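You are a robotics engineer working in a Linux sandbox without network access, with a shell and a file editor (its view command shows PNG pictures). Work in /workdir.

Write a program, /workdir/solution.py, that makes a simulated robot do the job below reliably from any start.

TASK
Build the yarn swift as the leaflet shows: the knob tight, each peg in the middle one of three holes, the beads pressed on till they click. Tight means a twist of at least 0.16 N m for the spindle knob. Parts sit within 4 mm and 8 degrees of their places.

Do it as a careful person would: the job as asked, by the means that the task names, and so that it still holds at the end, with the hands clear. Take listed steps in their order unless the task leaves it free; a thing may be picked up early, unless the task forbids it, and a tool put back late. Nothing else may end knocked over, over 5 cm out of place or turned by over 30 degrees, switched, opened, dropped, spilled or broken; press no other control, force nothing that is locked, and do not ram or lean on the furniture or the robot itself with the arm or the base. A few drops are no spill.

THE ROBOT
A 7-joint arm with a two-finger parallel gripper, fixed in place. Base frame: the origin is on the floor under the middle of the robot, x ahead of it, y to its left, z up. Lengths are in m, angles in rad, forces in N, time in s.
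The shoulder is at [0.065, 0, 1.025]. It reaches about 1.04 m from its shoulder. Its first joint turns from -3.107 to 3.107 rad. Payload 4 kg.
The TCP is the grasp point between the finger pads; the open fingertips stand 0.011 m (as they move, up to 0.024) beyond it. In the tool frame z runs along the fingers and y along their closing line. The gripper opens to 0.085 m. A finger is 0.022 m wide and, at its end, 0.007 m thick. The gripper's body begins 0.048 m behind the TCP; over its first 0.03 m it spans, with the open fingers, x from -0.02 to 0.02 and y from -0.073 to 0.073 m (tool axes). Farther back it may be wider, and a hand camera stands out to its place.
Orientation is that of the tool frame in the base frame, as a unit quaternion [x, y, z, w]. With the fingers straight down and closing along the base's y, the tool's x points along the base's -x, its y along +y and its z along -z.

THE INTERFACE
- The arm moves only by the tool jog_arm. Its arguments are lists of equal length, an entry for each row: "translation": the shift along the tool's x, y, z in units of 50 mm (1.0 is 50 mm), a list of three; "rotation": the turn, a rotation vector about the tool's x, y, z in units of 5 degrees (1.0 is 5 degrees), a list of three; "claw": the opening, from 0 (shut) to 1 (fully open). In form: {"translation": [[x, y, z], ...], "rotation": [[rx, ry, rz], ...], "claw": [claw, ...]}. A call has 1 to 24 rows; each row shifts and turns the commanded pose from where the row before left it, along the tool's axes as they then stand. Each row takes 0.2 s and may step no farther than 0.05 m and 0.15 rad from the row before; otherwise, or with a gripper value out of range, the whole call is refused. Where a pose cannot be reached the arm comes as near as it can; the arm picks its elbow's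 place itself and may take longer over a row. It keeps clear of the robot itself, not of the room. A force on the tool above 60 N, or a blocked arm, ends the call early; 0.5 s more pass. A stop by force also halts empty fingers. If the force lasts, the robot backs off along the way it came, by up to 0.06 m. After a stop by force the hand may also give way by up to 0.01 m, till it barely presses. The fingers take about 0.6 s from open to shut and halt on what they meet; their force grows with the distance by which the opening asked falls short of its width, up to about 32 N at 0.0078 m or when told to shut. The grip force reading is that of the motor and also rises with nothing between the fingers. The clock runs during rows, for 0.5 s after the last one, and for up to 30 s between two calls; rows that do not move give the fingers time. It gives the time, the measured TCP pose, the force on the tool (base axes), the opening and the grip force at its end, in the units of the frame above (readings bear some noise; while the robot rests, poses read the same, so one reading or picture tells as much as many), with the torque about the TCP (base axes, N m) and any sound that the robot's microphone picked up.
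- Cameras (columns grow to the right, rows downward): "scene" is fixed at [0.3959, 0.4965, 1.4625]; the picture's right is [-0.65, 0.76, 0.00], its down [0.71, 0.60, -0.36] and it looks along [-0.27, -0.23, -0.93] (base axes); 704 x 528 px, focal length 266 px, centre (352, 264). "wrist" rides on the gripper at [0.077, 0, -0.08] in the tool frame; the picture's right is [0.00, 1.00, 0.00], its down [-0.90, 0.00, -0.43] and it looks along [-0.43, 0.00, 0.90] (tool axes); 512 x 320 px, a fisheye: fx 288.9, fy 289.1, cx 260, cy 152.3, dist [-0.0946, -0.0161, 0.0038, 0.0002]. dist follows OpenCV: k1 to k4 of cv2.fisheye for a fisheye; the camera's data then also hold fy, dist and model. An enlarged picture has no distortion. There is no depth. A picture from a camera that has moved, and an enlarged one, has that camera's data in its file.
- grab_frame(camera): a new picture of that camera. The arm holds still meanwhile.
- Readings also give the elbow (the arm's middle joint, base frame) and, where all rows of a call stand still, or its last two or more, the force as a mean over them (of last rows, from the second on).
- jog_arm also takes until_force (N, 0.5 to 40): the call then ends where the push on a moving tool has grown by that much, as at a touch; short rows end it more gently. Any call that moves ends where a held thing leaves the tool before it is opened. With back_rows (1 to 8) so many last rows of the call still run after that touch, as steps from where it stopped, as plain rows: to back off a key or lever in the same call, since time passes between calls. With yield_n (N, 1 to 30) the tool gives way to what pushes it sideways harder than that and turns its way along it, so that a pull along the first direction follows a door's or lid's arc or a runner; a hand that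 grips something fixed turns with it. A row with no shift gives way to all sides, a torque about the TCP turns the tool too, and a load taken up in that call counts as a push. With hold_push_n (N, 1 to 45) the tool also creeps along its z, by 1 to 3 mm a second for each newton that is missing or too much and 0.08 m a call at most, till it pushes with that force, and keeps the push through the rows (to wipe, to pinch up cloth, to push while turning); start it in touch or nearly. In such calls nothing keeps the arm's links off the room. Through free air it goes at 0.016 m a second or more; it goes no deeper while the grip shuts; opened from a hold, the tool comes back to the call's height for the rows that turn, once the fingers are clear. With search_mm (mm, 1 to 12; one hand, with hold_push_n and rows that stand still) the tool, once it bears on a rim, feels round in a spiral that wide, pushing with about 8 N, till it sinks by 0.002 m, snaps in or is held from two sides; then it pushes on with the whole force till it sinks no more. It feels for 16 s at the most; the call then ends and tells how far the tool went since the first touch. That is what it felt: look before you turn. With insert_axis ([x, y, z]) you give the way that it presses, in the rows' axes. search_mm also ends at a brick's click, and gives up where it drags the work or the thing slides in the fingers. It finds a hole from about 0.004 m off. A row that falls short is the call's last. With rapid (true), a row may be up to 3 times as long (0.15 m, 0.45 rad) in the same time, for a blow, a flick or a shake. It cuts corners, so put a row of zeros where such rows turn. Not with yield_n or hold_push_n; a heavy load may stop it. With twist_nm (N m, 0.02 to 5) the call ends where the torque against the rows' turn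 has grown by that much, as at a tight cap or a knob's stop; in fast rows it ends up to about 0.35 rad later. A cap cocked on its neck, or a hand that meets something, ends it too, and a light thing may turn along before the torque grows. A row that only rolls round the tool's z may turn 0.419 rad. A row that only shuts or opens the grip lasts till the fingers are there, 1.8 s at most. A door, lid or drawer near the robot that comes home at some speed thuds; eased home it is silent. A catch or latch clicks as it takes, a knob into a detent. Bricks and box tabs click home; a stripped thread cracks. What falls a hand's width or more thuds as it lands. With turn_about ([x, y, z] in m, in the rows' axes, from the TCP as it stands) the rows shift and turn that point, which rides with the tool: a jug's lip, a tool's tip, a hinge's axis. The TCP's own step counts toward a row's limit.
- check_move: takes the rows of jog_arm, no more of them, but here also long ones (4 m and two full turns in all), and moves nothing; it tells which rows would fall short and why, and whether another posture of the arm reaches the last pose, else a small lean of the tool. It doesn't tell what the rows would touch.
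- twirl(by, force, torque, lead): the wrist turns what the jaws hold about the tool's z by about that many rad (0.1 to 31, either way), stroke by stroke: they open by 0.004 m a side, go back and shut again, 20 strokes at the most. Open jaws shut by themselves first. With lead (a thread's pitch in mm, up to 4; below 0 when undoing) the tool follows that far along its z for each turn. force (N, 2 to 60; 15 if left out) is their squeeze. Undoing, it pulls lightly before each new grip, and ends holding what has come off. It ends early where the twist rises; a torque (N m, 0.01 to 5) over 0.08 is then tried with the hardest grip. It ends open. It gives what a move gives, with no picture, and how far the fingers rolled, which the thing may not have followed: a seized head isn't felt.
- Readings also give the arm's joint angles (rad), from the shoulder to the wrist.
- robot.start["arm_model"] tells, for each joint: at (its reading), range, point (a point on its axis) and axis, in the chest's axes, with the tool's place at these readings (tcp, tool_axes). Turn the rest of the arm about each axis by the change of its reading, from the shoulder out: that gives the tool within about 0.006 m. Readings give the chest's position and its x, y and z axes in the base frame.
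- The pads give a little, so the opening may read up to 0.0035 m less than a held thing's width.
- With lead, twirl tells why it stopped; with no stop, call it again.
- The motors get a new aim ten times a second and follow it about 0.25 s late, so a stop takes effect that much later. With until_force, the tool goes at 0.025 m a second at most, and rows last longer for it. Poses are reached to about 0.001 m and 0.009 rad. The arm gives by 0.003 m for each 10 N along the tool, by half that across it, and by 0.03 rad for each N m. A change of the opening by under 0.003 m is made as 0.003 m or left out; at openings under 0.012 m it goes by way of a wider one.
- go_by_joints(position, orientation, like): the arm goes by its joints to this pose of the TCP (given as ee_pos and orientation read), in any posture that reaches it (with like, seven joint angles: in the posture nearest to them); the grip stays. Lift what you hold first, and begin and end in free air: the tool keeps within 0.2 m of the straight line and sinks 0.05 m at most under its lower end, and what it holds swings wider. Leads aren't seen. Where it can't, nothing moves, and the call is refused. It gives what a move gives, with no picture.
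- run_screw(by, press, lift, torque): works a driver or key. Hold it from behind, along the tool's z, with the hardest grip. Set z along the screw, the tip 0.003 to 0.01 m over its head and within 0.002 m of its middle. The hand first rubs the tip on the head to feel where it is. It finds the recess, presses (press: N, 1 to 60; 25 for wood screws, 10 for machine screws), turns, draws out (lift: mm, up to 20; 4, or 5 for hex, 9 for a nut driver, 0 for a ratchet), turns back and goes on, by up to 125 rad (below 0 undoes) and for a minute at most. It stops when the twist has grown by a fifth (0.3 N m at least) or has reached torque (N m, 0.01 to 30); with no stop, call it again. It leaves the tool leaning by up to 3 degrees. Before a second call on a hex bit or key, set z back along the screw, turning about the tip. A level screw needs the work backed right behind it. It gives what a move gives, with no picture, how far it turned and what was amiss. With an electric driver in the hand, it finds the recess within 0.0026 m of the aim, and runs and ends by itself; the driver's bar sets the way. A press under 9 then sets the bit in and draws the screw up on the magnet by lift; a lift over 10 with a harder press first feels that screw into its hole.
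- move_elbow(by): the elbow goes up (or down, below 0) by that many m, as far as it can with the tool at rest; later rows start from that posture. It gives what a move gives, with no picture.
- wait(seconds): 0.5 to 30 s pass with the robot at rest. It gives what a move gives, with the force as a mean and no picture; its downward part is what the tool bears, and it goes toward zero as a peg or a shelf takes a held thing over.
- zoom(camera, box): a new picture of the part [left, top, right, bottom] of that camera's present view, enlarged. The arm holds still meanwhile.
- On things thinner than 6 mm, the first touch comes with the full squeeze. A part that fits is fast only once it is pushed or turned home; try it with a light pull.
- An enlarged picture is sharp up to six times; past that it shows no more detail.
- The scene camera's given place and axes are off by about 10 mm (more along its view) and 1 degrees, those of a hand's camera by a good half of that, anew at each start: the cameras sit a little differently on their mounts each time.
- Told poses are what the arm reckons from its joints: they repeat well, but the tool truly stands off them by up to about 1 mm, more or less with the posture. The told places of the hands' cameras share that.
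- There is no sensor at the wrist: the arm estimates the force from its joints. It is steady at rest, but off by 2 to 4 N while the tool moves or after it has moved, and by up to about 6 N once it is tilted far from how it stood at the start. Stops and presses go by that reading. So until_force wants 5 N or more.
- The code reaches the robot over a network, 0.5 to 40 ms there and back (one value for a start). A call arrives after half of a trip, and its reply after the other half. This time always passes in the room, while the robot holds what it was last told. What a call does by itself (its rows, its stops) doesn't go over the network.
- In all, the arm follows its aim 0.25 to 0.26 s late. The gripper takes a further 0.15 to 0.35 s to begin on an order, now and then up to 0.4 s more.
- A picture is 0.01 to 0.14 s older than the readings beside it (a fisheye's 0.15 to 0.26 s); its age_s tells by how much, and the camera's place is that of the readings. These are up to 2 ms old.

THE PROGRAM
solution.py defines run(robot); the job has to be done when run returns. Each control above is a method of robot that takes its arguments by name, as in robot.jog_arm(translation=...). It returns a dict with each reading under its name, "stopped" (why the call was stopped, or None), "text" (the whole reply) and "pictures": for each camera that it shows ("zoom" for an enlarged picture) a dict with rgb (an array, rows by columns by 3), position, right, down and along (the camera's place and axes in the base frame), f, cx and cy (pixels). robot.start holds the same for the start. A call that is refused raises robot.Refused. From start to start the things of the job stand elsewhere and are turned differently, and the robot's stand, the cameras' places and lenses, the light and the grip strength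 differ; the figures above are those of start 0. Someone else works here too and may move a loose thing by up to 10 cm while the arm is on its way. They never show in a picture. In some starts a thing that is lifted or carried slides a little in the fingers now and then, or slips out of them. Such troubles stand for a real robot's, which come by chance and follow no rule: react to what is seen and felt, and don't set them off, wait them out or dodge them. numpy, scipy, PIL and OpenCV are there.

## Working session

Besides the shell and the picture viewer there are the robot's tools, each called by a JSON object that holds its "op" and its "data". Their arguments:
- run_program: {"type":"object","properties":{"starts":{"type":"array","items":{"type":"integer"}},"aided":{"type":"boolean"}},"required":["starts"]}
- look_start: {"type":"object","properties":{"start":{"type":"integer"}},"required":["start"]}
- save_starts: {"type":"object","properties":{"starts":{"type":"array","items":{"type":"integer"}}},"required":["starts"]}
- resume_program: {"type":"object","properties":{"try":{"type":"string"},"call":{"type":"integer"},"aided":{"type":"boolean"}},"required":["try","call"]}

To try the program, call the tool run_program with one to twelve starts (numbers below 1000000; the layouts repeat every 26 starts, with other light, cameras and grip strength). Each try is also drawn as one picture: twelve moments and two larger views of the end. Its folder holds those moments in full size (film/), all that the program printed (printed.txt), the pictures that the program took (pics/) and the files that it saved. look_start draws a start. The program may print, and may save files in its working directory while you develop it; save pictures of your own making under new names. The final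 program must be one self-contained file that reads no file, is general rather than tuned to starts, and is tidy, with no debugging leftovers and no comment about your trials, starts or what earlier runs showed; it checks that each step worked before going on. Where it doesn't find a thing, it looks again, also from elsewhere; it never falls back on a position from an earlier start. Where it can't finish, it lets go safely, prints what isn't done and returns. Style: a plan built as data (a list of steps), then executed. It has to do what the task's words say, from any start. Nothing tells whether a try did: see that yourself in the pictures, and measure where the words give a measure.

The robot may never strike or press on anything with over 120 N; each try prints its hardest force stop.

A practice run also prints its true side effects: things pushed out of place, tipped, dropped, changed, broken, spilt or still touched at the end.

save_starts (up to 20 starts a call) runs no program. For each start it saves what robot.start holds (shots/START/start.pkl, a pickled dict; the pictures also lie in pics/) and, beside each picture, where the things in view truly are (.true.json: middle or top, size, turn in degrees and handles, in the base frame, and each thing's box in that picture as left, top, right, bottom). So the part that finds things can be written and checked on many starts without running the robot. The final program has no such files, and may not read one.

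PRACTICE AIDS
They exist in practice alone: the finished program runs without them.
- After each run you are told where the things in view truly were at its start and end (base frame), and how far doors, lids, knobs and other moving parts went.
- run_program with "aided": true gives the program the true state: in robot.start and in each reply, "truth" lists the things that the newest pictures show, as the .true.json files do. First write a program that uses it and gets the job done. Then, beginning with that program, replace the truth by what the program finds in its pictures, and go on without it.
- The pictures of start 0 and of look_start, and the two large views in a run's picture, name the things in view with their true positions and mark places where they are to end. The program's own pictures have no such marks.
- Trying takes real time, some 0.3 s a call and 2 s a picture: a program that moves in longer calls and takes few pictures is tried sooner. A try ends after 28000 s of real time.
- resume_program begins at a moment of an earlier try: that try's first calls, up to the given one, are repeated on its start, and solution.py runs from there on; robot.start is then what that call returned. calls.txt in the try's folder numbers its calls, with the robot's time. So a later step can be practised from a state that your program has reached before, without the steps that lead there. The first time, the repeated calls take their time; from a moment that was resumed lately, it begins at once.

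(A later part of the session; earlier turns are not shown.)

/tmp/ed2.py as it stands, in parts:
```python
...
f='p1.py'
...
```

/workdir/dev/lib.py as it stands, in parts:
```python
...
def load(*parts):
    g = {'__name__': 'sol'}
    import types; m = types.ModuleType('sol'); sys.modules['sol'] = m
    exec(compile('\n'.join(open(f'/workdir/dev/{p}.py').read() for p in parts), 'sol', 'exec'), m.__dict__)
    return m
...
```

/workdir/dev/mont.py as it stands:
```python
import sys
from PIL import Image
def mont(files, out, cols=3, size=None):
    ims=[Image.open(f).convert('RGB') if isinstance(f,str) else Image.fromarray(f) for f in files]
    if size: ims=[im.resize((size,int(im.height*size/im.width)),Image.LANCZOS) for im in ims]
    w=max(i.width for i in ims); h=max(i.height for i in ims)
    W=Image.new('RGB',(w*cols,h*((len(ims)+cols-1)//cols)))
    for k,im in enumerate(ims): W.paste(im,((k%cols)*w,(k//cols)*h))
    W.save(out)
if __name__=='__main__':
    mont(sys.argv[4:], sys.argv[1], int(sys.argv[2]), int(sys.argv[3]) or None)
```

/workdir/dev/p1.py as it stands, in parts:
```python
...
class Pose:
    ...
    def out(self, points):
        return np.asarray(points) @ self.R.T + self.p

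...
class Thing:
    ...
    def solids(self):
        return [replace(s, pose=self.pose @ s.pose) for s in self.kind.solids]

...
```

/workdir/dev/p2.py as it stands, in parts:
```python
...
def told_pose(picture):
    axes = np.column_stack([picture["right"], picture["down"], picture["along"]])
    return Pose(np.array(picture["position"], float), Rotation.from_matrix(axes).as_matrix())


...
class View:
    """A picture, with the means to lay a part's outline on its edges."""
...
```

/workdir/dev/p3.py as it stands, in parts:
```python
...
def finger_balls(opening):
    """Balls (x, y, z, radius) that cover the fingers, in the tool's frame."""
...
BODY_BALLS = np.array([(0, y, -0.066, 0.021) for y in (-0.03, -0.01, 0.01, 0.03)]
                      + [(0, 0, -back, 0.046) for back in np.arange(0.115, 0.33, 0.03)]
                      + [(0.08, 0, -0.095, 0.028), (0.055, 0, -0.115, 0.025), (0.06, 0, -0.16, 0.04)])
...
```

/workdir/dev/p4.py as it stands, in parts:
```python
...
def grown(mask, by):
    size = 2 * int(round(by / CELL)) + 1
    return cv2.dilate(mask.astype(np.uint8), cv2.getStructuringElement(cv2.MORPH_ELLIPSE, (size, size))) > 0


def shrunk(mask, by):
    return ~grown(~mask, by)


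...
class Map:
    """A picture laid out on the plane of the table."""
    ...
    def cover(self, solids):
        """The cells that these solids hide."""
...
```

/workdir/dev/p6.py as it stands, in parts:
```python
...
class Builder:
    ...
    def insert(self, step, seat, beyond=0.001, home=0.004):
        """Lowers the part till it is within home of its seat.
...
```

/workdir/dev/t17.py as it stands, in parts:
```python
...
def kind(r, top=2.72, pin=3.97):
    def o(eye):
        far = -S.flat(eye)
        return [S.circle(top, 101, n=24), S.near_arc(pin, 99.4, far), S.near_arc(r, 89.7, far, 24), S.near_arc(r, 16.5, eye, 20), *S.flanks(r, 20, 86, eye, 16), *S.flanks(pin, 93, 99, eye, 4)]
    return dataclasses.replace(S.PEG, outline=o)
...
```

```bash
cd /workdir; for s in 4 8; do d=runs/047_start$s; echo "=== $s"; n=$(grep -n '^== make room' $d/log.txt | head -1 | cut -d: -f1); sed -n "$n,\$p" $d/log.txt | sed 's/ el \[.*q \[[^]]*\]//' | grep -v '^   t\|THING\|arm q' | cut -c1-150 | head -40; grep 'THING base' $d/log.txt; done
```

```text
=== 4
== make room round the base  t=209
   v64 spindle knob q0.95 n140 at [716.24 319.87  -0.61] d [-0.45 -0.24 -0.61] rot [0.   0.   0.55]
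   v65 base q0.16 n168 at [508.88 560.18   1.58] d [-8.31 10.41  1.58] rot [0. 0. 0.]
   v66 base q0.85 n233 at [498.73 614.12  -0.97] d [-0.77 -2.38 -0.97] rot [0. 0. 0.]
make room round the base: the base isn't where it was
== make room round the base  t=254
   v67 base q0.97 n187 at [498.74 613.55  -0.  ] d [ 0.07 -0.19 -0.  ] rot [0. 0. 0.]
== ball bearing on the spindle  t=284
   v68 ball bearing q0.99 n160 at [674.75  47.66   0.17] d [-0.13 -0.88  0.17] rot [0. 0. 0.]
DEV drop ball bearing on the spindle from [675.26  38.78 120.68] tilt 5
DEV   landed [0.674, 0.051, 0.745] tilt 0 yaw 110.0
ball bearing on the spindle: dev slip
== ball bearing on the spindle  t=315
   v69 ball bearing q1.00 n160 at [673.88  50.64   0.44] d [-2.12 -1.36  0.44] rot [0. 0. 0.]
   v69 brass collar q0.29 n80 at [672.02  51.61   4.49] d [-3.98 -0.39  4.49] rot [0. 0. 0.]
   v69 spindle knob q0.21 n140 at [677.36  53.95  -9.77] d [ 1.36  1.95 -9.77] rot [ 0.    0.   -8.86]
   v69 spindle knob q0.28 n140 at [667.29  53.96  -2.24] d [-8.71  1.96 -2.24] rot [ 0.   0.  -5.5]
   v69 spindle knob q0.16 n140 at [676.77  52.68   0.38] d [0.77 0.68 0.38] rot [ 0.  0. -7.]
   v70 ball bearing q0.99 n160 at [673.72  50.62  -0.56] d [-0.19 -0.02 -0.56] rot [0. 0. 0.]
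Traceback (most recent call last):
  File "solution.py", line 2028, in run
    try: _run(robot)
         ~~~~^^^^^^^
  File "solution.py", line 1955, in run
    builder.attempt(step)
    ~~~~~~~~~~~~~~~^^^^^^
  File "solution.py", line 2011, in _carry
    r = _co(self, step)
  File "solution.py", line 1317, in attempt
    self.done[step] = step.action(self, step)
                      ~~~~~~~~~~~^^^^^^^^^^^^
  File "solution.py", line 1863, in fit
    self.fetch(step)
    ~~~~~~~~~~^^^^^^
  File "solution.py", line 2079, in _fetch
    _fe(b, step)
    ~~~^^^^^^^^^
  File "solution.py", line 1710, in fetch
    if self.seat(step, self.hold)[1] is None:
       ~~~~~~~~~^^^^^^^^^^^^^^^^^
=== 8
== make room round the base  t=185
   v48 peg bead q1.00 n60 at [351.25 685.18   1.43] d [-0.14  0.41  1.43] rot [0. 0. 0.]
   DROP peg bead true z 0.75 tilt 0 est -0.2 [0, 0]
== ball bearing on the spindle  t=216
   v49 ball bearing q1.00 n160 at [407.75 290.76   0.43] d [-0.04  0.25  0.43] rot [0. 0. 0.]
Traceback (most recent call last):
  File "solution.py", line 2028, in run
    try: _run(robot)
         ~~~~^^^^^^^
  File "solution.py", line 1955, in run
    builder.attempt(step)
    ~~~~~~~~~~~~~~~^^^^^^
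  File "solution.py", line 2011, in _carry
    r = _co(self, step)
  File "solution.py", line 1317, in attempt
    self.done[step] = step.action(self, step)
                      ~~~~~~~~~~~^^^^^^^^^^^^
  File "solution.py", line 1863, in fit
    self.fetch(step)
    ~~~~~~~~~~^^^^^^
  File "solution.py", line 2079, in _fetch
    _fe(b, step)
    ~~~^^^^^^^^^
  File "solution.py", line 1710, in fetch
    if self.seat(step, self.hold)[1] is None:
       ~~~~~~~~~^^^^^^^^^^^^^^^^^
  File "solution.py", line 1682, in seat
    place, carrier = self.place(step), self.carrier(step)[0]
                     ~~~~~~~~~~^^^^^^
  File "solution.py", line 1675, in place
    carrier, mouth = self.carrier(step)
                     ~~~~~~~~~~~~^^^^^^
  File "solution.py", line 1666, in carrier
    return self.scene.of(BASE)[0], BASE.size[2] * MM * UP
           ~~~~~~~~~~~~~~~~~~~^^^
IndexError: list index out of range
   THING base [385.82 552.77 740.  ] 45.0
   THING base [385.82 552.77 740.  ] 45.0
```

```bash
cd /workdir; d=runs/047_start4; tail -42 $d/calls.txt | tr '\n' ';' | cut -c1-1200; echo; ls $d/pics | tail -14; n=$(grep -n '^== make room' $d/log.txt | tail -1 | cut -d: -f1); sed -n "$n,+28p" $d/log.txt | sed 's/ el \[.*q \[[^]]*\]//' | cut -c1-120; cat $d/pics/$(ls $d/pics | grep 'wrist.json' | tail -1) | cut -c1-600
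```

```text
250 279.6 s jog_arm;251 280.6 s jog_arm;252 281.7 s jog_arm;253 284.0 s jog_arm;254 285.8 s go_by_joints;255 290.4 s go_by_joints;256 291.1 s go_by_joints;257 292.8 s jog_arm;258 293.9 s wait;259 293.9 s grab_frame;260 295.6 s jog_arm;261 297.1 s go_by_joints;262 298.1 s wait;263 298.1 s zoom;264 299.9 s jog_arm;265 302.6 s jog_arm;266 304.5 s jog_arm;267 306.2 s jog_arm;268 308.7 s jog_arm;269 309.4 s jog_arm;270 310.5 s jog_arm;271 313.0 s wait;272 314.7 s jog_arm;273 314.8 s grab_frame;274 317.3 s wait;275 319.9 s go_by_joints;276 321.4 s jog_arm;277 322.5 s wait;278 322.5 s grab_frame;279 323.6 s wait;280 323.6 s zoom;281 328.2 s go_by_joints;282 329.2 s wait;283 329.2 s grab_frame;284 331.0 s jog_arm;285 333.7 s go_by_joints;286 334.7 s wait;287 334.7 s zoom;288 336.6 s jog_arm;289 339.4 s jog_arm;290 341.0 s jog_arm;291 342.8 s jog_arm;

294_wrist.json
294_wrist.png
299_zoom.json
299_zoom.png
310_scene.json
310_scene.png
315_wrist.json
315_wrist.png
317_zoom.json
317_zoom.png
320_wrist.json
320_wrist.png
325_zoom.json
325_zoom.png
== make room round the base  t=254
   t259.9 [490.1 579.  201.5] F [-0.9  0.7  0.7] w85.1  
   t260.9 [490.1 579.  201.5] F [-0.8  0.5  0.7] w85.1  
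   t262.8 [490.1 578.9 201.6] F [-0.7  0.7  0.6] w21.1  
   t263.9 [498.5 609.6 140.4] F [-1.8  1.8  1. ] w21.1  
   t264.9 [497.6 609.1 141.7] F [-0.3  0.7  0.6] w21.1  
   v67 base q0.97 n187 at [498.74 613.55  -0.  ] d [ 0.07 -0.19 -0.  ] rot [0. 0. 0.]
   t266.8 [497.8 609.5 123.5] F [-0.9  0.8  1.5] w21.1  
   t269.5 [497.1 609.5  81.7] F [-0.8  1.2  1.4] w21.1  
   t270.6 [497.2 609.4  81.6] F [-0.7  1.5  1. ] w9.7  
   t275.9 [489.6 564.4  81.3] F [-1.7  9.6  0.9] w9.2  
   t279.6 [486.3 535.3  81.2] F [-1.5  5.6 -0.8] w9.2  
   t280.6 [486.3 535.2  81.2] F [-2.1  4.6  0.3] w9.2  
   t281.7 [488.4 532.2  81.6] F [-1.   1.2  0.1] w20.9  
   t284.0 [488.5 531.1 149. ] F [-0.8  1.  -0.1] w20.9  
   THING dark arm [358.87 365.57 740.  ] 128.6
   THING pale arm [423.03 413.86 740.  ] 133.7
   THING yarn rest disc [196.24 556.98 740.  ] 90.0
   THING peg bead [227.59 625.5  740.  ] 45.0
   THING yarn rest disc [321.07 639.11 740.  ] 45.0
   THING peg bead [ 76.05 648.77 740.  ] 90.0
   THING peg bead [184.23 664.39 740.  ] 180.0
   THING brass collar [577.32 362.88 740.  ] 180.0
   THING ball bearing [674.88  48.55 740.  ] 135.0
   THING spindle knob [665.59 280.29 740.  ] 15.3
   THING thrust washer [644.49 422.59 740.  ] 116.6
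   THING peg bead [376.46 605.07 740.  ] 90.0
   THING yarn rest disc [414.06 687.91 740.  ] 90.0
   THING yarn rest disc [ 69.03 799.84 740.  ] 90.0
{"position": [0.6743, 0.0489, 1.0456], "right": [0.4959, -0.8685, -0.0002], "down": [-0.8684, -0.4958, 0.0125], "along": [-0.011, -0.006, -0.9999], "f": 288.9, "cx": 260.0, "cy": 152.3, "fy": 289.1, "dist": [-0.0946, -0.0161, 0.0038, 0.0002], "model": "fisheye", "age_s": 0.17}
```

```bash
cd /workdir; cat > dev/t23.py <<'E'
import sys; sys.path.insert(0,'/workdir/dev')
from lib import *
import cv2, json, glob, pickle
S = load('p1','p2','p3','p4','p5')
def state(f):
    d=pickle.load(open(f,'rb')); K={k.name:k for k in S.KINDS}
    return d,[S.Thing(K[n],S.Pose(*p),fit) for n,p,fit in d['things']]
def wide(d,f,width=.085):
    pic=json.load(open(f[:-4]+'.json')); pic['rgb']=cv2.imread(f)[...,::-1].copy()
    told=S.told_pose(pic); axes=S.Pose(*d['axes']); R=told.R@axes.R.T; tool=S.Pose(told.p-R@np.array([.077,0,-.08]),R)
    balls=np.vstack([S.finger_balls(width),S.BODY_BALLS[:4]]); balls[:,:3]=tool.out(balls[:,:3])
    return S.View(pic,tool@axes@S.Pose(*d['mount']),balls)
def draw(chart,things):
    im=np.clip(chart.colours*110,0,255).astype(np.uint8); im[~chart.seen]=0
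    im[chart.bare]=(im[chart.bare]*.6+np.array([0,0,90])).astype(np.uint8)
    for t in things:
        c=cv2.findContours(chart.cover(t.solids()).astype(np.uint8),0,1)[0]; cv2.drawContours(im,c,-1,(0,255,0),1)
    return im[::-1]
if __name__=='__main__':
    d,T=state('/workdir/runs/047_start4/state_0315.pkl'); ims=[]
    for n in (315,320):
        v=wide(d,'/workdir/runs/047_start4/pics/%d_wrist.png'%n); chart=S.Map(v)
        for t in T:
            place=S.shrunk(chart.cover(t.solids()),.004); o=place&chart.seen&~S.grown(chart.cover([s for u in T if u is not t for s in u.solids()]),.004)
            if o.sum(): print(n,t.kind.name,place.sum(),o.sum(),'%.2f'%chart.bare[o].mean())
        cv2.imwrite('/workdir/tmp/c%d.jpg'%n,draw(chart,T)[...,::-1])
E
python3 dev/t23.py; python3 dev/mont.py tmp/m.jpg 2 640 runs/047_start4/pics/315_wrist.png runs/047_start4/pics/320_wrist.png tmp/c315.jpg tmp/c320.jpg
```

```text
315 pale arm 1971 516 0.00
315 brass collar 239 239 0.00
315 ball bearing 234 234 0.00
315 spindle knob 172 172 0.06
315 thrust washer 458 458 0.00
315 peg rack 2513 1031 0.00
315 yarn peg 111 5 0.00
315 yarn peg 141 24 0.00
320 dark arm 2395 2183 0.00
320 pale arm 1998 1913 0.00
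320 brass collar 261 261 0.00
320 ball bearing 225 225 0.00
320 spindle knob 187 187 0.07
320 thrust washer 480 480 0.00
320 peg rack 2572 1351 0.00
320 yarn peg 148 9 0.00
320 yarn peg 184 74 0.00
320 yarn peg 162 69 0.00
320 base 148 148 0.77
```

View /workdir/tmp/m.jpg

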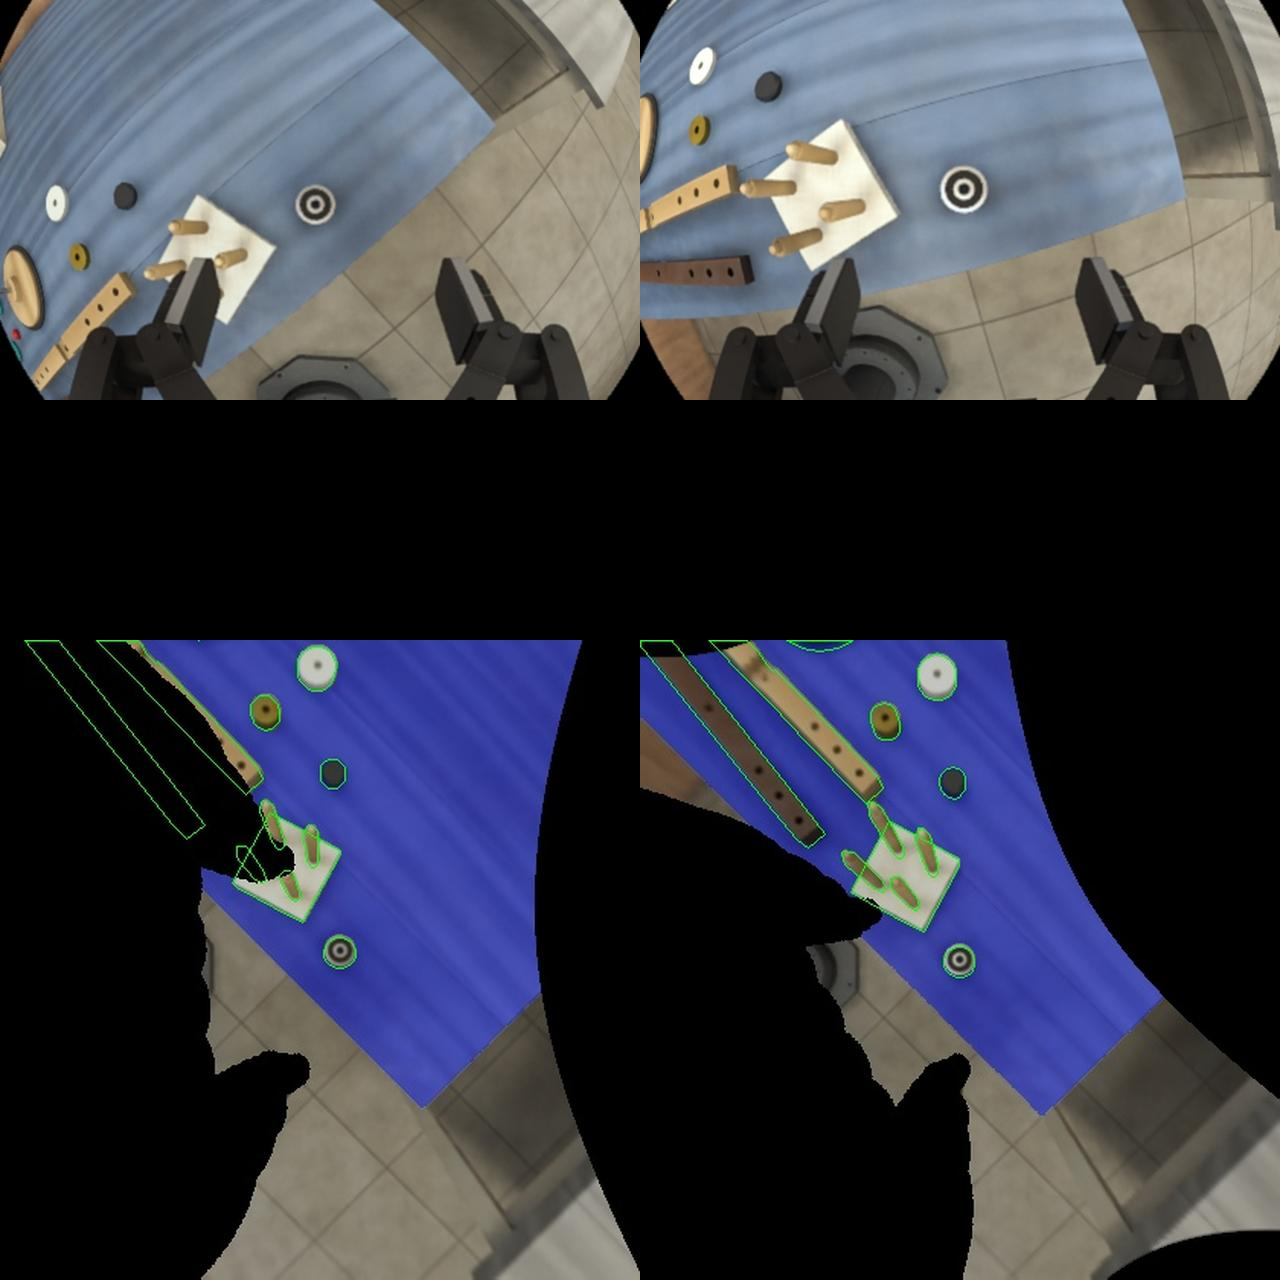

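```bash
cd /workdir; d=runs/047_start9; grep -v '^   t' $d/log.txt | grep 'disc\|==\|mount' | cut -c1-150 | tail -40; for s in 0 6; do echo; grep -v '^   t' runs/047_start$s/log.txt | sed -n '1,/too few views/p' | grep 'disc' | tail -12 | cut -c1-150; done
```

```text
== find the table  t=0
== calibrate the hand camera  t=0
   v14 yarn rest disc q1.00 n80 at [ 84.58 552.82   2.07] d [ 0.58 -3.18  2.07] rot [0. 0. 0.]
   v18 yarn rest disc q1.00 n80 at [205.96 694.31   4.2 ] d [-0.04 -3.69  4.2 ] rot [0. 0. 0.]
   v20 yarn rest disc q1.00 n80 at [136.28 788.67   3.18] d [ 0.78 -4.83  3.18] rot [0. 0. 0.]
   v25 yarn rest disc q1.00 n80 at [ 84.12 552.82   3.61] d [ 0.25 -0.78  3.61] rot [0. 0. 0.]
   v25 yarn rest disc q1.00 n80 at [ 84.12 552.82   3.62] d [ 0.25 -0.78 -2.38] rot [0. 0. 0.]
   v25 yarn rest disc q1.00 n80 at [ 84.12 552.82   3.61] d [ 0.25 -0.78  9.61] rot [0. 0. 0.]
   v26 yarn rest disc q1.00 n80 at [ 83.16 552.87   4.15] d [-0.96  0.05  0.54] rot [0. 0. 0.]
   v26 yarn rest disc q1.00 n80 at [ 83.15 552.87   4.15] d [-0.96  0.05 -5.46] rot [0. 0. 0.]
   v26 yarn rest disc q1.00 n80 at [ 83.16 552.87   4.15] d [-0.96  0.05  6.54] rot [0. 0. 0.]
   v27 yarn rest disc q1.00 n80 at [ 84.01 552.34   2.79] d [ 0.85 -0.53 -1.36] rot [0. 0. 0.]
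   v27 yarn rest disc q0.42 n80 at [ 85.68 552.11   5.61] d [ 2.52 -0.76 -4.54] rot [0. 0. 0.]
   v27 yarn rest disc q1.00 n80 at [ 84.   552.34   2.79] d [ 0.85 -0.53  4.64] rot [0. 0. 0.]
   v28 yarn rest disc q1.00 n80 at [ 83.63 551.56   2.98] d [-0.38 -0.78  0.18] rot [0. 0. 0.]
   v28 yarn rest disc q1.00 n80 at [ 83.63 551.56   2.98] d [-0.38 -0.78 -5.81] rot [0. 0. 0.]
   v28 yarn rest disc q1.00 n80 at [ 83.63 551.56   2.98] d [-0.38 -0.78  6.18] rot [0. 0. 0.]
   v29 yarn rest disc q1.00 n80 at [ 86.04 548.41   3.25] d [ 2.42 -3.15  0.27] rot [0. 0. 0.]
   v29 yarn rest disc q0.74 n80 at [ 86.   548.48   3.5 ] d [ 2.38 -3.08 -5.47] rot [0. 0. 0.]
   v29 yarn rest disc q1.00 n80 at [ 86.04 548.41   3.25] d [ 2.42 -3.15  6.27] rot [0. 0. 0.]
   v30 yarn rest disc q1.00 n80 at [ 90.5  548.21   3.59] d [ 4.46 -0.2   0.35] rot [0. 0. 0.]
   v30 yarn rest disc q0.47 n80 at [ 88.09 547.27   8.81] d [ 2.04 -1.14 -0.44] rot [0. 0. 0.]
   v30 yarn rest disc q1.00 n80 at [ 90.5  548.21   3.59] d [ 4.46 -0.2   6.34] rot [0. 0. 0.]
   v31 yarn rest disc q1.00 n80 at [ 83.71 554.05   3.29] d [-6.79  5.84 -0.31] rot [0. 0. 0.]
   v31 yarn rest disc q1.00 n80 at [ 83.71 554.05   3.29] d [-6.79  5.84 -6.3 ] rot [0. 0. 0.]
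   v31 yarn rest disc q1.00 n80 at [ 83.71 554.05   3.28] d [-6.79  5.84  5.69] rot [0. 0. 0.]
   v32 yarn rest disc q1.00 n80 at [ 85.92 556.61   3.89] d [2.21 2.56 0.6 ] rot [0. 0. 0.]
   v32 yarn rest disc q1.00 n80 at [ 85.92 556.61   3.89] d [ 2.21  2.56 -5.4 ] rot [0. 0. 0.]
   v32 yarn rest disc q1.00 n80 at [ 85.92 556.61   3.89] d [2.21 2.56 6.6 ] rot [0. 0. 0.]
   v33 yarn rest disc q1.00 n80 at [ 90.98 556.64   3.52] d [ 5.06  0.03 -0.37] rot [0. 0. 0.]
   v33 yarn rest disc q1.00 n80 at [ 90.98 556.64   3.52] d [ 5.06  0.03 -6.37] rot [0. 0. 0.]
   v33 yarn rest disc q1.00 n80 at [ 90.98 556.64   3.52] d [5.06 0.03 5.63] rot [0. 0. 0.]
   mount [   4.2   -35.61 -102.17] [-1.97 -4.62  3.17]
== find the parts  t=137
   v38 yarn rest disc q1.00 n80 at [ 89.08 551.44   0.38] d [ 0.08 -2.56  0.38] rot [0. 0. 0.]
   v47 yarn rest disc q1.00 n80 at [209.71 693.41   2.72] d [ 0.71 -2.59  2.72] rot [0. 0. 0.]
   v49 yarn rest disc q1.00 n80 at [140.32 787.76   2.31] d [ 0.32 -4.24  2.31] rot [0. 0. 0.]
find the parts: not found: yarn rest disc
Not done: find the parts; make room round the base; ball bearing on the spindle; thrust washer on the bearing; pale arm, notch up; dark arm across it,

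   v25 yarn rest disc q0.03 n80 at [223.27 541.54   3.74] d [-9.3  -2.82  0.38] rot [0. 0. 0.]
   v25 yarn rest disc q0.04 n80 at [225.13 545.68 -10.14] d [-7.44  1.32 -1.51] rot [0. 0. 0.]
   v26 yarn rest disc q0.00 n80 at [222.62 526.27  -2.64] d [ -9.95 -18.09   0.  ] rot [0. 0. 0.]
   v26 yarn rest disc q0.06 n80 at [219.32 523.03   1.07] d [-13.24 -21.33  -2.29] rot [0. 0. 0.]
   v26 yarn rest disc q0.03 n80 at [219.17 522.61  -7.05] d [-13.4  -21.75   1.58] rot [0. 0. 0.]
   v27 yarn rest disc q0.07 n80 at [215.83 524.1   -6.61] d [-16.73 -20.26  -3.97] rot [0. 0. 0.]
   v27 yarn rest disc q0.07 n80 at [217.03 519.2   -7.74] d [-15.54 -25.16 -11.1 ] rot [0. 0. 0.]
   v27 yarn rest disc q0.01 n80 at [244.76 535.06  -8.4 ] d [12.19 -9.3   0.24] rot [0. 0. 0.]
   v28 yarn rest disc q0.05 n80 at [217.81 559.48 -10.42] d [-14.75  15.12  -7.78] rot [0. 0. 0.]
   v28 yarn rest disc q0.05 n80 at [226.21 552.4    8.74] d [-6.36  8.05  5.38] rot [0. 0. 0.]
   v28 yarn rest disc q0.06 n80 at [227.45 544.66  -0.04] d [-5.12  0.3   8.59] rot [0. 0. 0.]
calibrate the hand camera: too few views of the disc

   v33 yarn rest disc q0.07 n80 at [341.06 604.56   2.43] d [ 6.52 -4.3   5.11] rot [0. 0. 0.]
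   v33 yarn rest disc q0.09 n80 at [344.12 614.83 -15.76] d [ 9.58  5.97 -1.09] rot [0. 0. 0.]
   v34 yarn rest disc q0.09 n69 at [355.11 603.96  -9.17] d [20.57 -4.9  -0.49] rot [0. 0. 0.]
   v34 yarn rest disc q0.09 n70 at [353.51 607.69  -2.13] d [18.97 -1.17  0.55] rot [0. 0. 0.]
   v34 yarn rest disc q0.05 n75 at [352.55 606.86 -15.83] d [18.01 -2.   -1.15] rot [0. 0. 0.]
   v35 yarn rest disc q0.06 n80 at [329.2  628.34  -6.4 ] d [-5.33 19.48  2.28] rot [0. 0. 0.]
   v35 yarn rest disc q0.06 n80 at [338.57 612.76  20.82] d [ 4.03  3.9  23.5 ] rot [0. 0. 0.]
   v35 yarn rest disc q0.04 n80 at [329.37 629.79 -15.46] d [-5.17 20.93 -0.78] rot [0. 0. 0.]
   v36 yarn rest disc q0.08 n74 at [355.36 599.77  -6.61] d [20.82 -9.09  2.07] rot [0. 0. 0.]
   v36 yarn rest disc q0.07 n74 at [355.79 599.94  -1.28] d [21.25 -8.92  1.4 ] rot [0. 0. 0.]
   v36 yarn rest disc q0.07 n75 at [356.96 601.76 -10.71] d [22.43 -7.1   3.96] rot [0. 0. 0.]
calibrate the hand camera: too few views of the disc
```

```bash
cd /workdir; wc -l dev/p[1-6].py dev/dbg.py; cat dev/mk.sh; cat dev/p1.py
```

```text
  341 dev/p1.py
  161 dev/p2.py
  300 dev/p3.py
  217 dev/p4.py
  257 dev/p5.py
  686 dev/p6.py
  138 dev/dbg.py
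 2100 total
#!/bin/bash
# usage: mk.sh [extra python line]
cd /workdir; cat dev/p1.py dev/p2.py dev/p3.py dev/p4.py dev/p5.py dev/p6.py dev/dbg.py > solution.py; echo "$1" >> solution.py; python3 -c "import ast;ast.parse(open('solution.py').read())"; python3 -m pyflakes solution.py 2>/dev/null | head
"""Builds the yarn swift: finds the parts with the hand camera and fits them in the leaflet's order."""
from collections import Counter
from dataclasses import dataclass, field, replace
from typing import Callable

import cv2
import numpy as np
from scipy.optimize import least_squares
from scipy.spatial.transform import Rotation

MM = 1e-3
DEG = np.pi / 180
UP = np.array([0.0, 0.0, 1.0])
TABLE = 0.74


class Trouble(Exception):
    """An attempt at a step went wrong."""


class Lost(Trouble):
    """A part is nowhere to be found; trying again won't help."""


# ---------------------------------------------------------------- geometry

def wrap(angle, period=2 * np.pi):
    return (angle + period / 2) % period - period / 2


def heading(angle):
    """Level unit vectors at these angles from the x axis."""
    angle = np.asarray(angle, float)
    return np.stack([np.cos(angle), np.sin(angle), np.zeros_like(angle)], -1)


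def turn(vector):
    return Rotation.from_rotvec(vector).as_matrix()


def turn_between(a, b):
    """The rotation vector from axes a to axes b, given in a."""
    return Rotation.from_matrix(a.T @ b).as_rotvec()


def norm(v):
    return np.linalg.norm(v, axis=-1)


def flat(v):
    return np.asarray(v) * (1, 1, 0)


def at_height(p, z):
    return np.array([p[0], p[1], z])


@dataclass(frozen=True)
class Pose:
    p: np.ndarray
    R: np.ndarray = field(default_factory=lambda: np.eye(3))

    def __matmul__(self, other):
        return Pose(self.out(other.p), self.R @ other.R)

    def __add__(self, shift):
        return Pose(self.p + shift, self.R)

    def inverse(self):
        back = np.linalg.inv(self.R)
        return Pose(-back @ self.p, back)

    def out(self, points):
        return np.asarray(points) @ self.R.T + self.p

    def into(self, points):
        return (points - self.p) @ self.R

    @property
    def yaw(self):
        return np.arctan2(self.R[1, 0], self.R[0, 0])

    @property
    def toppled(self):
        return self.R[2, 2] < 0.7


def upright(p, yaw=0.0):
    return Pose(np.asarray(p, float), turn(yaw * UP))


def about(axis, angle):
    """A turn about the vertical through this point."""
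    return upright(axis, angle) @ Pose(-axis)


@dataclass(frozen=True)
class Solid:
    """A box, or with round=True a cylinder about z of radius half[0]."""
    pose: Pose
    half: np.ndarray
    round: bool = False

    def distance(self, points):
        q = np.abs(self.pose.into(points))
        if self.round:
            q = np.stack([np.hypot(q[..., 0], q[..., 1]), q[..., 2]], -1) - self.half[::2]
        else:
            q = q - self.half
        return norm(np.maximum(q, 0)) + np.minimum(q.max(-1), 0)

    def surface(self):
        """Points along its edges, about a centimetre apart."""
        x, y, z = self.half
        if self.round:
            rim = x * heading(np.arange(20) * np.pi / 10)
            points = [rim + up * UP for up in np.linspace(-z, z, int(z / 0.006) + 2)]
        else:
            points = [[(along, a, b) for a in (-y, y) for b in (-z, z)]
                      for along in np.linspace(-x, x, int(x / 0.006) + 2)]
        return self.pose.out(np.vstack(points))


def cylinder(radius, low, high):
    return Solid(Pose(UP * (low + high) / 2 * MM), np.array([radius, radius, (high - low) / 2]) * MM, True)


def block(x0, x1, width, low, high):
    return Solid(Pose(np.array([x0 + x1, 0, low + high]) / 2 * MM), np.array([x1 - x0, width, high - low]) / 2 * MM)


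def distance_to(solids, points):
    nearest = np.full(points.shape[:-1], np.inf)
    for solid in solids:
        nearest = np.minimum(nearest, solid.distance(points))
    return nearest


# ---------------------------------------------------------------- the parts
# A part's frame has its origin in the middle of its underside. Sizes are in mm here. An outline is a
# list of edges, each a row of points with a row of tangents, as seen from an eye in the part's frame.

def circle(radius, z, x=0.0, n=48):
    out = heading(np.arange(n) * 2 * np.pi / n)
    return radius * out + (x, 0, z), np.cross(UP, out)


def near_arc(radius, z, eye, n=16):
    half = 0.85 * np.arccos(min(1.0, radius / max(norm(eye[:2]), 1e-6)))
    out = heading(np.arctan2(eye[1], eye[0]) + np.linspace(-half, half, n if half > 0.3 else 0))
    return radius * out + z * UP, np.cross(UP, out)


def far_arc(radius, z, eye, n=24):
    """The part of a top rim that stands out against what lies behind it."""
    half = np.pi - np.arccos(min(1.0, radius / max(norm(eye[:2]), 1e-6)))
    out = heading(np.arctan2(-eye[1], -eye[0]) + 0.9 * np.linspace(-half, half, n))
    return radius * out + z * UP, np.cross(UP, out)


def segment(a, b, n):
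    a, b = np.array(a, float), np.array(b, float)
    return a + (np.arange(n)[:, None] + 0.5) / n * (b - a), np.tile((b - a) / norm(b - a), (n, 1))


def flanks(radius, low, high, eye, n=12):
    away = norm(eye[:2])
    if away < 1.6 * radius:
        return []
    sides = radius * heading(np.arctan2(eye[1], eye[0]) + np.array([-1, 1]) * np.arccos(radius / away))
    return [segment(side + low * UP, side + high * UP, n) for side in sides]


def contour(profile, eye, n=30):
    """The contour of a round, bulging body, from its (radius, height) pairs from the foot up."""
    r, z = np.transpose(profile)
    cone = r[:-1] + np.diff(r) / np.diff(z) * (eye[2] - z[:-1])
    facing = np.clip(cone / max(norm(eye[:2]), 1e-6), -1, 1)
    halves = [np.pi * (eye[2] < z[0]), *np.arccos(facing), np.pi * (eye[2] > z[-1])]    # that face the eye, face by face
    corners = r.repeat(2), z.repeat(2), np.repeat(halves, 2)[1:-1]
    lengths = np.abs(np.diff(corners[2])) * corners[0][1:]
    lengths[1::2] = np.hypot(np.diff(r), np.diff(z)) * (np.abs(facing) < 1)
    along = np.append(0, np.cumsum(lengths))

    def side(way, ahead):
        r, z, angle = (np.interp((np.arange(n) + 0.5 + ahead) / n * along[-1], along, c) for c in corners)
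        return r[:, None] * heading(np.arctan2(eye[1], eye[0]) + way * angle) + z[:, None] * UP

    return [(side(way, 0), side(way, 0.4) - side(way, -0.4)) for way in (-1, 1)]


def ring_outline(height, *radii):
    return lambda eye: [circle(r, height, n=48 if r > 10 else 32) for r in radii]


def base_outline(eye):
    return [circle(75.3, 5.5, n=72), circle(66, 15.5, n=72), circle(20.8, 40.6), circle(2, 108, n=20),
            *flanks(4.7, 46, 92, eye)]


def arm_outline(notched_top):
    def outline(eye):
        edges = [circle(5.2, 11 if notched_top else 22, n=32)]
        for end in (-1, 1):
            edges += [circle(5.25, 22, x=end * x, n=32) for x in (100, 140, 180)]
            edges += [segment((end * 18, y, 22), (end * 198, y, 22), 45) for y in (-15, 15)]
            edges += [segment((end * x, -13, 22), (end * x, 13, 22), 8) for x in (200, 15.4)[:1 + notched_top]]
        return edges
    return outline


def cross_outline(eye):
    edges = [circle(5.25, 22, x=x, n=16) for x in (100, 180)] + [segment((200, -13, 22), (200, 13, 22), 6)]
    edges += [segment((28, y, 22), (198, y, 22), 30) for y in (-15, 15)]
    quarters = [turn(k * np.pi / 2 * UP) for k in range(4)]
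    return [(points @ quarter, tangents @ quarter) for points, tangents in edges for quarter in quarters]


def knob_outline(eye):
    """The ten-sided top, the edges that bound the knob, and its round neck."""
    edges = [near_arc(14, 0, eye)]
    for side in range(10):
        out = heading((side + 0.5) * np.pi / 5)
        facets = [-UP, out, 0.8 * out + 0.6 * UP, UP]
        for (r, z), below, above in zip([(17, 6), (17, 14), (14.05, 18)], facets, facets[1:]):
            a, b = r * heading(np.array([side, side + 1]) * np.pi / 5) + z * UP
            if z == 18 or (below @ (eye - a)) * (above @ (eye - a)) < 0:
                edges.append(segment(0.9 * a + 0.1 * b, 0.1 * a + 0.9 * b, 7))
    return edges


def peg_top_outline(eye):
    return [circle(2.72, 101, n=24), far_arc(3.97, 99.4, eye, 16), far_arc(7, 89.7, eye),
            *flanks(3.97, 93, 99, eye, 4), *flanks(7, 74, 86, eye, 4)]


def peg_outline(eye):
    return [*peg_top_outline(eye), *flanks(7, 20, 72, eye), near_arc(7, 16.5, eye, 20), *flanks(5, 2, 14, eye, 4)]


def bead_outline(eye):
    underside = [near_arc(10.9, 0, eye, 12), circle(4.2, 0, n=12)] if eye[2] < 0 else []
    return contour([(10.9, 0), (10.9, 11), (10.1, 15.1), (7.55, 18.6), (2.8, 20.6)], eye) + underside


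def rack_outline(eye):
    corners = 50 * np.array([[1, 1, 0], [-1, 1, 0], [-1, -1, 0], [1, -1, 0], [1, 1, 0]]) + 21 * UP
    return [segment(a, b, 20) for a, b in zip(corners, corners[1:])]


# Colours are judged as (red, green, blue), scaled so that the table's brightness is 1.

def red(c):
    return c[0] > 1.5 * c[1]


def teal(c):
    return c[1] > 1.2 * c[0]


def plain(c):
    return not red(c) and not teal(c)


def light(c):
    return plain(c) and c[1] ** 2 > 1.22 * c[2]


def dark(c):
    return plain(c) and not light(c)


@dataclass(frozen=True, eq=False)
class Kind:
    name: str
    outline: Callable
    solids: tuple
    size: tuple             # length, breadth and height (mm)
    colour: Callable
    count: int = 1
    period: float = 0.0     # the turn after which it looks the same; 0 if it is round
    width: float = 0.0      # between the fingers (mm)
    grip: tuple = (0, 1.5)  # x and z (mm) of the fingers' lowest corner
    leans: tuple = (25, 35, 15, 50)     # of the fingers from the part's axis (degrees), the best first
    telling: int = 20       # so many points of its outline have to show to tell it from other things


def ring(name, colour, height, *radii, **more):
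    across = 2 * radii[0]
    return Kind(name, ring_outline(height, *radii), (cylinder(radii[0], 0, height),), (across, across, height),
                colour, width=across, **more)


BASE = Kind("base", base_outline, (cylinder(75, 0, 5.5), cylinder(66, 0, 15.5), cylinder(42, 0, 23),
                                   cylinder(20.8, 0, 40.6), cylinder(4.7, 0, 94), cylinder(2, 0, 108)),
            (150, 150, 108), light, width=10, grip=(0, 55), leans=(25, 35))
BEARING = ring("ball bearing", plain, 11, 20, 16.3, 9, 5.1)
WASHER = ring("thrust washer", light, 9, 25, 5.1)
COLLAR = ring("brass collar", plain, 12, 17.9, 5.1)
DISC = ring("yarn rest disc", teal, 10, 23.9, 7.5, count=4, leans=(30, 40, 50))
PALE_ARM = Kind("pale arm", arm_outline(True),
                (block(-200, -15.4, 30, 0, 22), block(15.4, 200, 30, 0, 22), block(-16, 16, 30, 0, 11)),
                (400, 30, 22), light, period=np.pi, width=30, leans=(10, 20, 30))
DARK_ARM = Kind("dark arm", arm_outline(False), (block(-200, 200, 30, 0, 22),),
                (400, 30, 22), dark, period=np.pi, width=30, grip=(-30, 1.5), leans=(10, 20, 30))
KNOB = Kind("spindle knob", knob_outline, (cylinder(16.5, 6, 14), cylinder(13.5, 0, 18)),
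            (34, 34, 18), dark, period=np.pi / 5, width=32.5, leans=(0,))
PEG = Kind("yarn peg", peg_outline, (cylinder(5, 0, 16), cylinder(6.9, 16, 89), cylinder(3, 89, 101)),
           (14, 14, 101), plain, count=4, width=14, grip=(0, 57), leans=(20, 27, 12, 35), telling=60)
PEG_TOP = replace(PEG, outline=peg_top_outline)
BEAD = Kind("peg bead", bead_outline, (cylinder(10.9, 0, 10), cylinder(6, 0, 18)),
            (22, 22, 20), red, count=4, width=22)
RACK = Kind("peg rack", rack_outline, (block(-50, 50, 100, 0, 21),), (100, 100, 21), light, period=np.pi / 2)
CROSS = Kind("cross", cross_outline, (), (400, 400, 22), plain, period=np.pi / 2, width=30, grip=(-185, 8))
ARMS = (PALE_ARM, DARK_ARM)
KINDS = (BASE, RACK, PALE_ARM, DARK_ARM, BEARING, WASHER, COLLAR, KNOB, DISC, BEAD, PEG)
RACK_HOLES = np.array([(x, y, 4.7) for x in (-25, 25) for y in (-25, 25)]) * MM


@dataclass(eq=False)
class Thing:
    kind: Kind
    pose: Pose
    fitted: bool = False

    def solids(self):
        return [replace(s, pose=self.pose @ s.pose) for s in self.kind.solids]

    def surface(self):
        return np.vstack([s.surface() for s in self.solids()])

    @property
    def top(self):
        return self.pose.out(self.kind.size[2] * MM * UP)

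    @property
    def spot(self):
        """The point of the table under its middle."""
        return at_height((self.pose.p + self.top) / 2, TABLE)
```

```bash
cd /workdir; cat dev/p2.py
```

```text
# ---------------------------------------------------------------- pictures

def sample(image, pixels):
    pixels = np.asarray(pixels, np.float32)
    return cv2.remap(image, pixels[..., 0], pixels[..., 1], cv2.INTER_LINEAR, borderMode=cv2.BORDER_CONSTANT)


def told_pose(picture):
    axes = np.column_stack([picture["right"], picture["down"], picture["along"]])
    return Pose(np.array(picture["position"], float), Rotation.from_matrix(axes).as_matrix())


def project(lens, points):
    """Pixels of points that are given in the camera's frame."""
    x, y, z = np.moveaxis(points, -1, 0)
    if lens.get("model") == "fisheye":
        r = np.hypot(x, y) + 1e-12
        t = np.minimum(np.arctan2(r, z), 1.4)
        scale = t * np.polyval([*lens["dist"][::-1], 1], t * t) / r
    else:
        scale = 1 / np.maximum(z, 1e-4)
    return np.stack([lens["cx"] + lens["f"] * scale * x, lens["cy"] + lens.get("fy", lens["f"]) * scale * y], -1)


@dataclass(frozen=True)
class Match:
    pose: Pose
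    quality: float      # the share of the visible outline that lies on an edge of the picture
    count: int          # the visible points of the outline


class View:
    """A picture, with the means to lay a part's outline on its edges."""

    def __init__(self, picture, camera, fingers=np.zeros((0, 4))):
        self.picture, self.camera, self.fingers = picture, camera, fingers
        self.rgb = np.ascontiguousarray(picture["rgb"])
        self.slopes = {}

    def pixels(self, points):
        return project(self.picture, self.camera.into(points))

    def unhidden(self):
        """A mask of the pixels that show the room and not the fingers or the lens's dark corners."""
        mask = cv2.erode((self.rgb.max(-1) > 0).astype(np.uint8), np.ones((5, 5), np.uint8))
        centres = self.fingers[:, :3]
        sizes = 1.25 * self.picture["f"] * self.fingers[:, 3] / norm(centres - self.camera.p) + 3
        for centre, size in zip(np.round(self.pixels(centres)).astype(int).tolist(), sizes):
            cv2.circle(mask, centre, int(size), 0, -1)
        return mask

    def slope(self, blur):
        """The picture's gradients along columns and rows, and the size of their noise."""
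        if blur not in self.slopes:
            image = cv2.GaussianBlur(16 * np.sqrt(self.rgb.astype(np.float32)), (0, 0), blur)
            gx, gy = (cv2.Sobel(image, -1, *d) * blur / 8 for d in ((1, 0), (0, 1)))
            self.slopes[blur] = gx, gy, float(np.median(norm(gx[::4, ::4])))
        return self.slopes[blur]

    def shows(self, points, own=(), others=()):
        """Which points are in the picture and not behind the fingers or these solids."""
        uv = self.pixels(points)
        seen = np.all((uv > 3) & (uv < np.array(self.rgb.shape[1::-1]) - 4), -1)
        rays = self.camera.p - points
        length = norm(rays)
        rays = rays / length[:, None]
        to_ball = self.fingers[:, :3] - points[:, None]
        along = np.clip(np.einsum("nkj,nj->nk", to_ball, rays), 0, length[:, None])
        seen &= np.all(norm(to_ball - along[..., None] * rays[:, None]) > self.fingers[:, 3], 1)
        middle = points.mean(0) if len(points) else self.camera.p
        others = [s for s in others if s.distance(middle) < 0.3]
        steps = np.minimum(np.arange(0, 0.16, 0.003), length[seen, None])
        path = points[seen, None] + steps[..., None] * rays[seen, None]
        seen[seen] = (distance_to(own, path).min(1) > -0.6 * MM) & (distance_to(others, path).min(1) > 1.5 * MM)
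        return seen

    def outline(self, kind, pose, others=()):
        """The visible points of a part's outline and their tangents, in the part's frame."""
        edges = kind.outline(pose.into(self.camera.p) / MM)
        points, tangents = np.vstack([e[0] for e in edges]) * MM, np.vstack([e[1] for e in edges])
        seen = self.shows(pose.out(points), Thing(kind, pose).solids(), others)
        return points[seen], tangents[seen]

    def normals(self, pose, points, tangents):
        uv = self.pixels(pose.out(points))
        along = self.pixels(pose.out(points + 1e-4 * tangents)) - uv
        return uv, along[:, ::-1] * (1, -1) / (norm(along)[:, None] + 1e-12)

    def crossing(self, pixels, normals, blur):
        """The gradient's size across and along an edge with these normals."""
        gx, gy, _ = self.slope(blur)
        a, b = sample(gx, pixels), sample(gy, pixels)
        nx, ny = normals[..., :1], normals[..., 1:]
        return norm(a * nx + b * ny), norm(a * ny - b * nx)

    def slide(self, pose, points, tangents, reach):
        """The level shift, up to reach, that lays the outline best on edges, and its score."""
        uv, normals = self.normals(pose, points, tangents)
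        middle = pose.out(points).mean(0)
        per_metre = (self.pixels(middle + MM * np.eye(3)[:2]) - self.pixels(middle)) / MM
        pixel = 1 / norm(per_metre).max()
        blur = float(np.clip(round(reach / pixel / 20), 1.5, 5))
        steps = np.arange(-int(reach / pixel / blur), int(reach / pixel / blur) + 1) * pixel * blur
        shifts = np.stack(np.meshgrid(steps, steps), -1).reshape(-1, 2)
        shifts = shifts[norm(shifts) <= reach]
        scores = []
        for some in np.array_split(shifts, len(shifts) // 2000 + 1):
            across, along = self.crossing(uv + (some @ per_metre)[:, None], normals[None], blur)
            scores.append(np.tanh((across - along) / 10).mean(1))
        scores = np.concatenate(scores)
        return np.append(shifts[scores.argmax()], 0), scores.max()

    def edges_near(self, uv, normals, width):
        """For each outline pixel, the nearest clear edge within width, and whether there is one."""
        offsets = np.arange(-width - 0.5, width + 0.6, 0.5)
        across, along = self.crossing(uv[:, None] + offsets[:, None] * normals[:, None], normals[:, None], 1.0)
        inner = across[:, 1:-1]
        peaks = (inner >= across[:, :-2]) & (inner > across[:, 2:]) & (inner > 1.5 * along[:, 1:-1])
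        peaks &= inner > max(1.5, 3.5 * self.slope(1.0)[2])
        best = (peaks * np.sqrt(inner) * np.exp(-(offsets[1:-1] / width) ** 2)).argmax(1)
        rows = np.arange(len(uv))
        a, b, c = (across[rows, best + k] for k in range(3))
        found = peaks[rows, best]
        offset = offsets[best + 1] + found * 0.25 * (a - c) / np.minimum(a - 2 * b + c, -1e-6)
        return uv + offset[:, None] * normals, found

    def match(self, kind, pose, reach, others=(), give=(5, 5, 0, 0, 0, 0), yaws=(0,), axes=np.eye(3)):
        """Fits a part near pose. give: how far it may shift (mm) and turn (degrees) along these axes."""
        best = (-np.inf, pose)
        for yaw in yaws:
            start = Pose(pose.p, pose.R @ turn(yaw * UP))
            points, tangents = self.outline(kind, start, others)
            if len(points) >= 16:
                shift, score = self.slide(start, points, tangents, reach)
                best = max(best, (score, start + shift), key=lambda b: b[0])
        start = best[1]
        points, tangents = self.outline(kind, start, others)
        if len(points) < 16:
            return Match(pose, 0.0, 0)
        spread = np.array(give) * np.repeat([MM, DEG], 3)
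        free = np.diag(spread)[spread > 0]
        pivot = start.out(points).mean(0)

        def moved(x):
            change = x @ free
            rotation = turn(axes @ change[3:])
            return Pose(pivot + rotation @ (start.p - pivot) + axes @ change[:3], rotation @ start.R)

        x = np.zeros(len(free))
        for width in (5, 3.5, 2.5, 2):
            uv, normals = self.normals(moved(x), points, tangents)
            edges, found = self.edges_near(uv, normals, width)

            def misses(x):
                return ((self.pixels(moved(x).out(points[found])) - edges[found]) * normals[found]).sum(1)

            x = least_squares(lambda x: np.append(misses(x), 0.5 * x), x, loss="soft_l1" if width > 4 else "cauchy",
                              f_scale=0.7, xtol=1e-4, ftol=1e-4).x
        return Match(moved(x), float((np.abs(misses(x)) < 1.2).sum() / len(points)), len(points))
```

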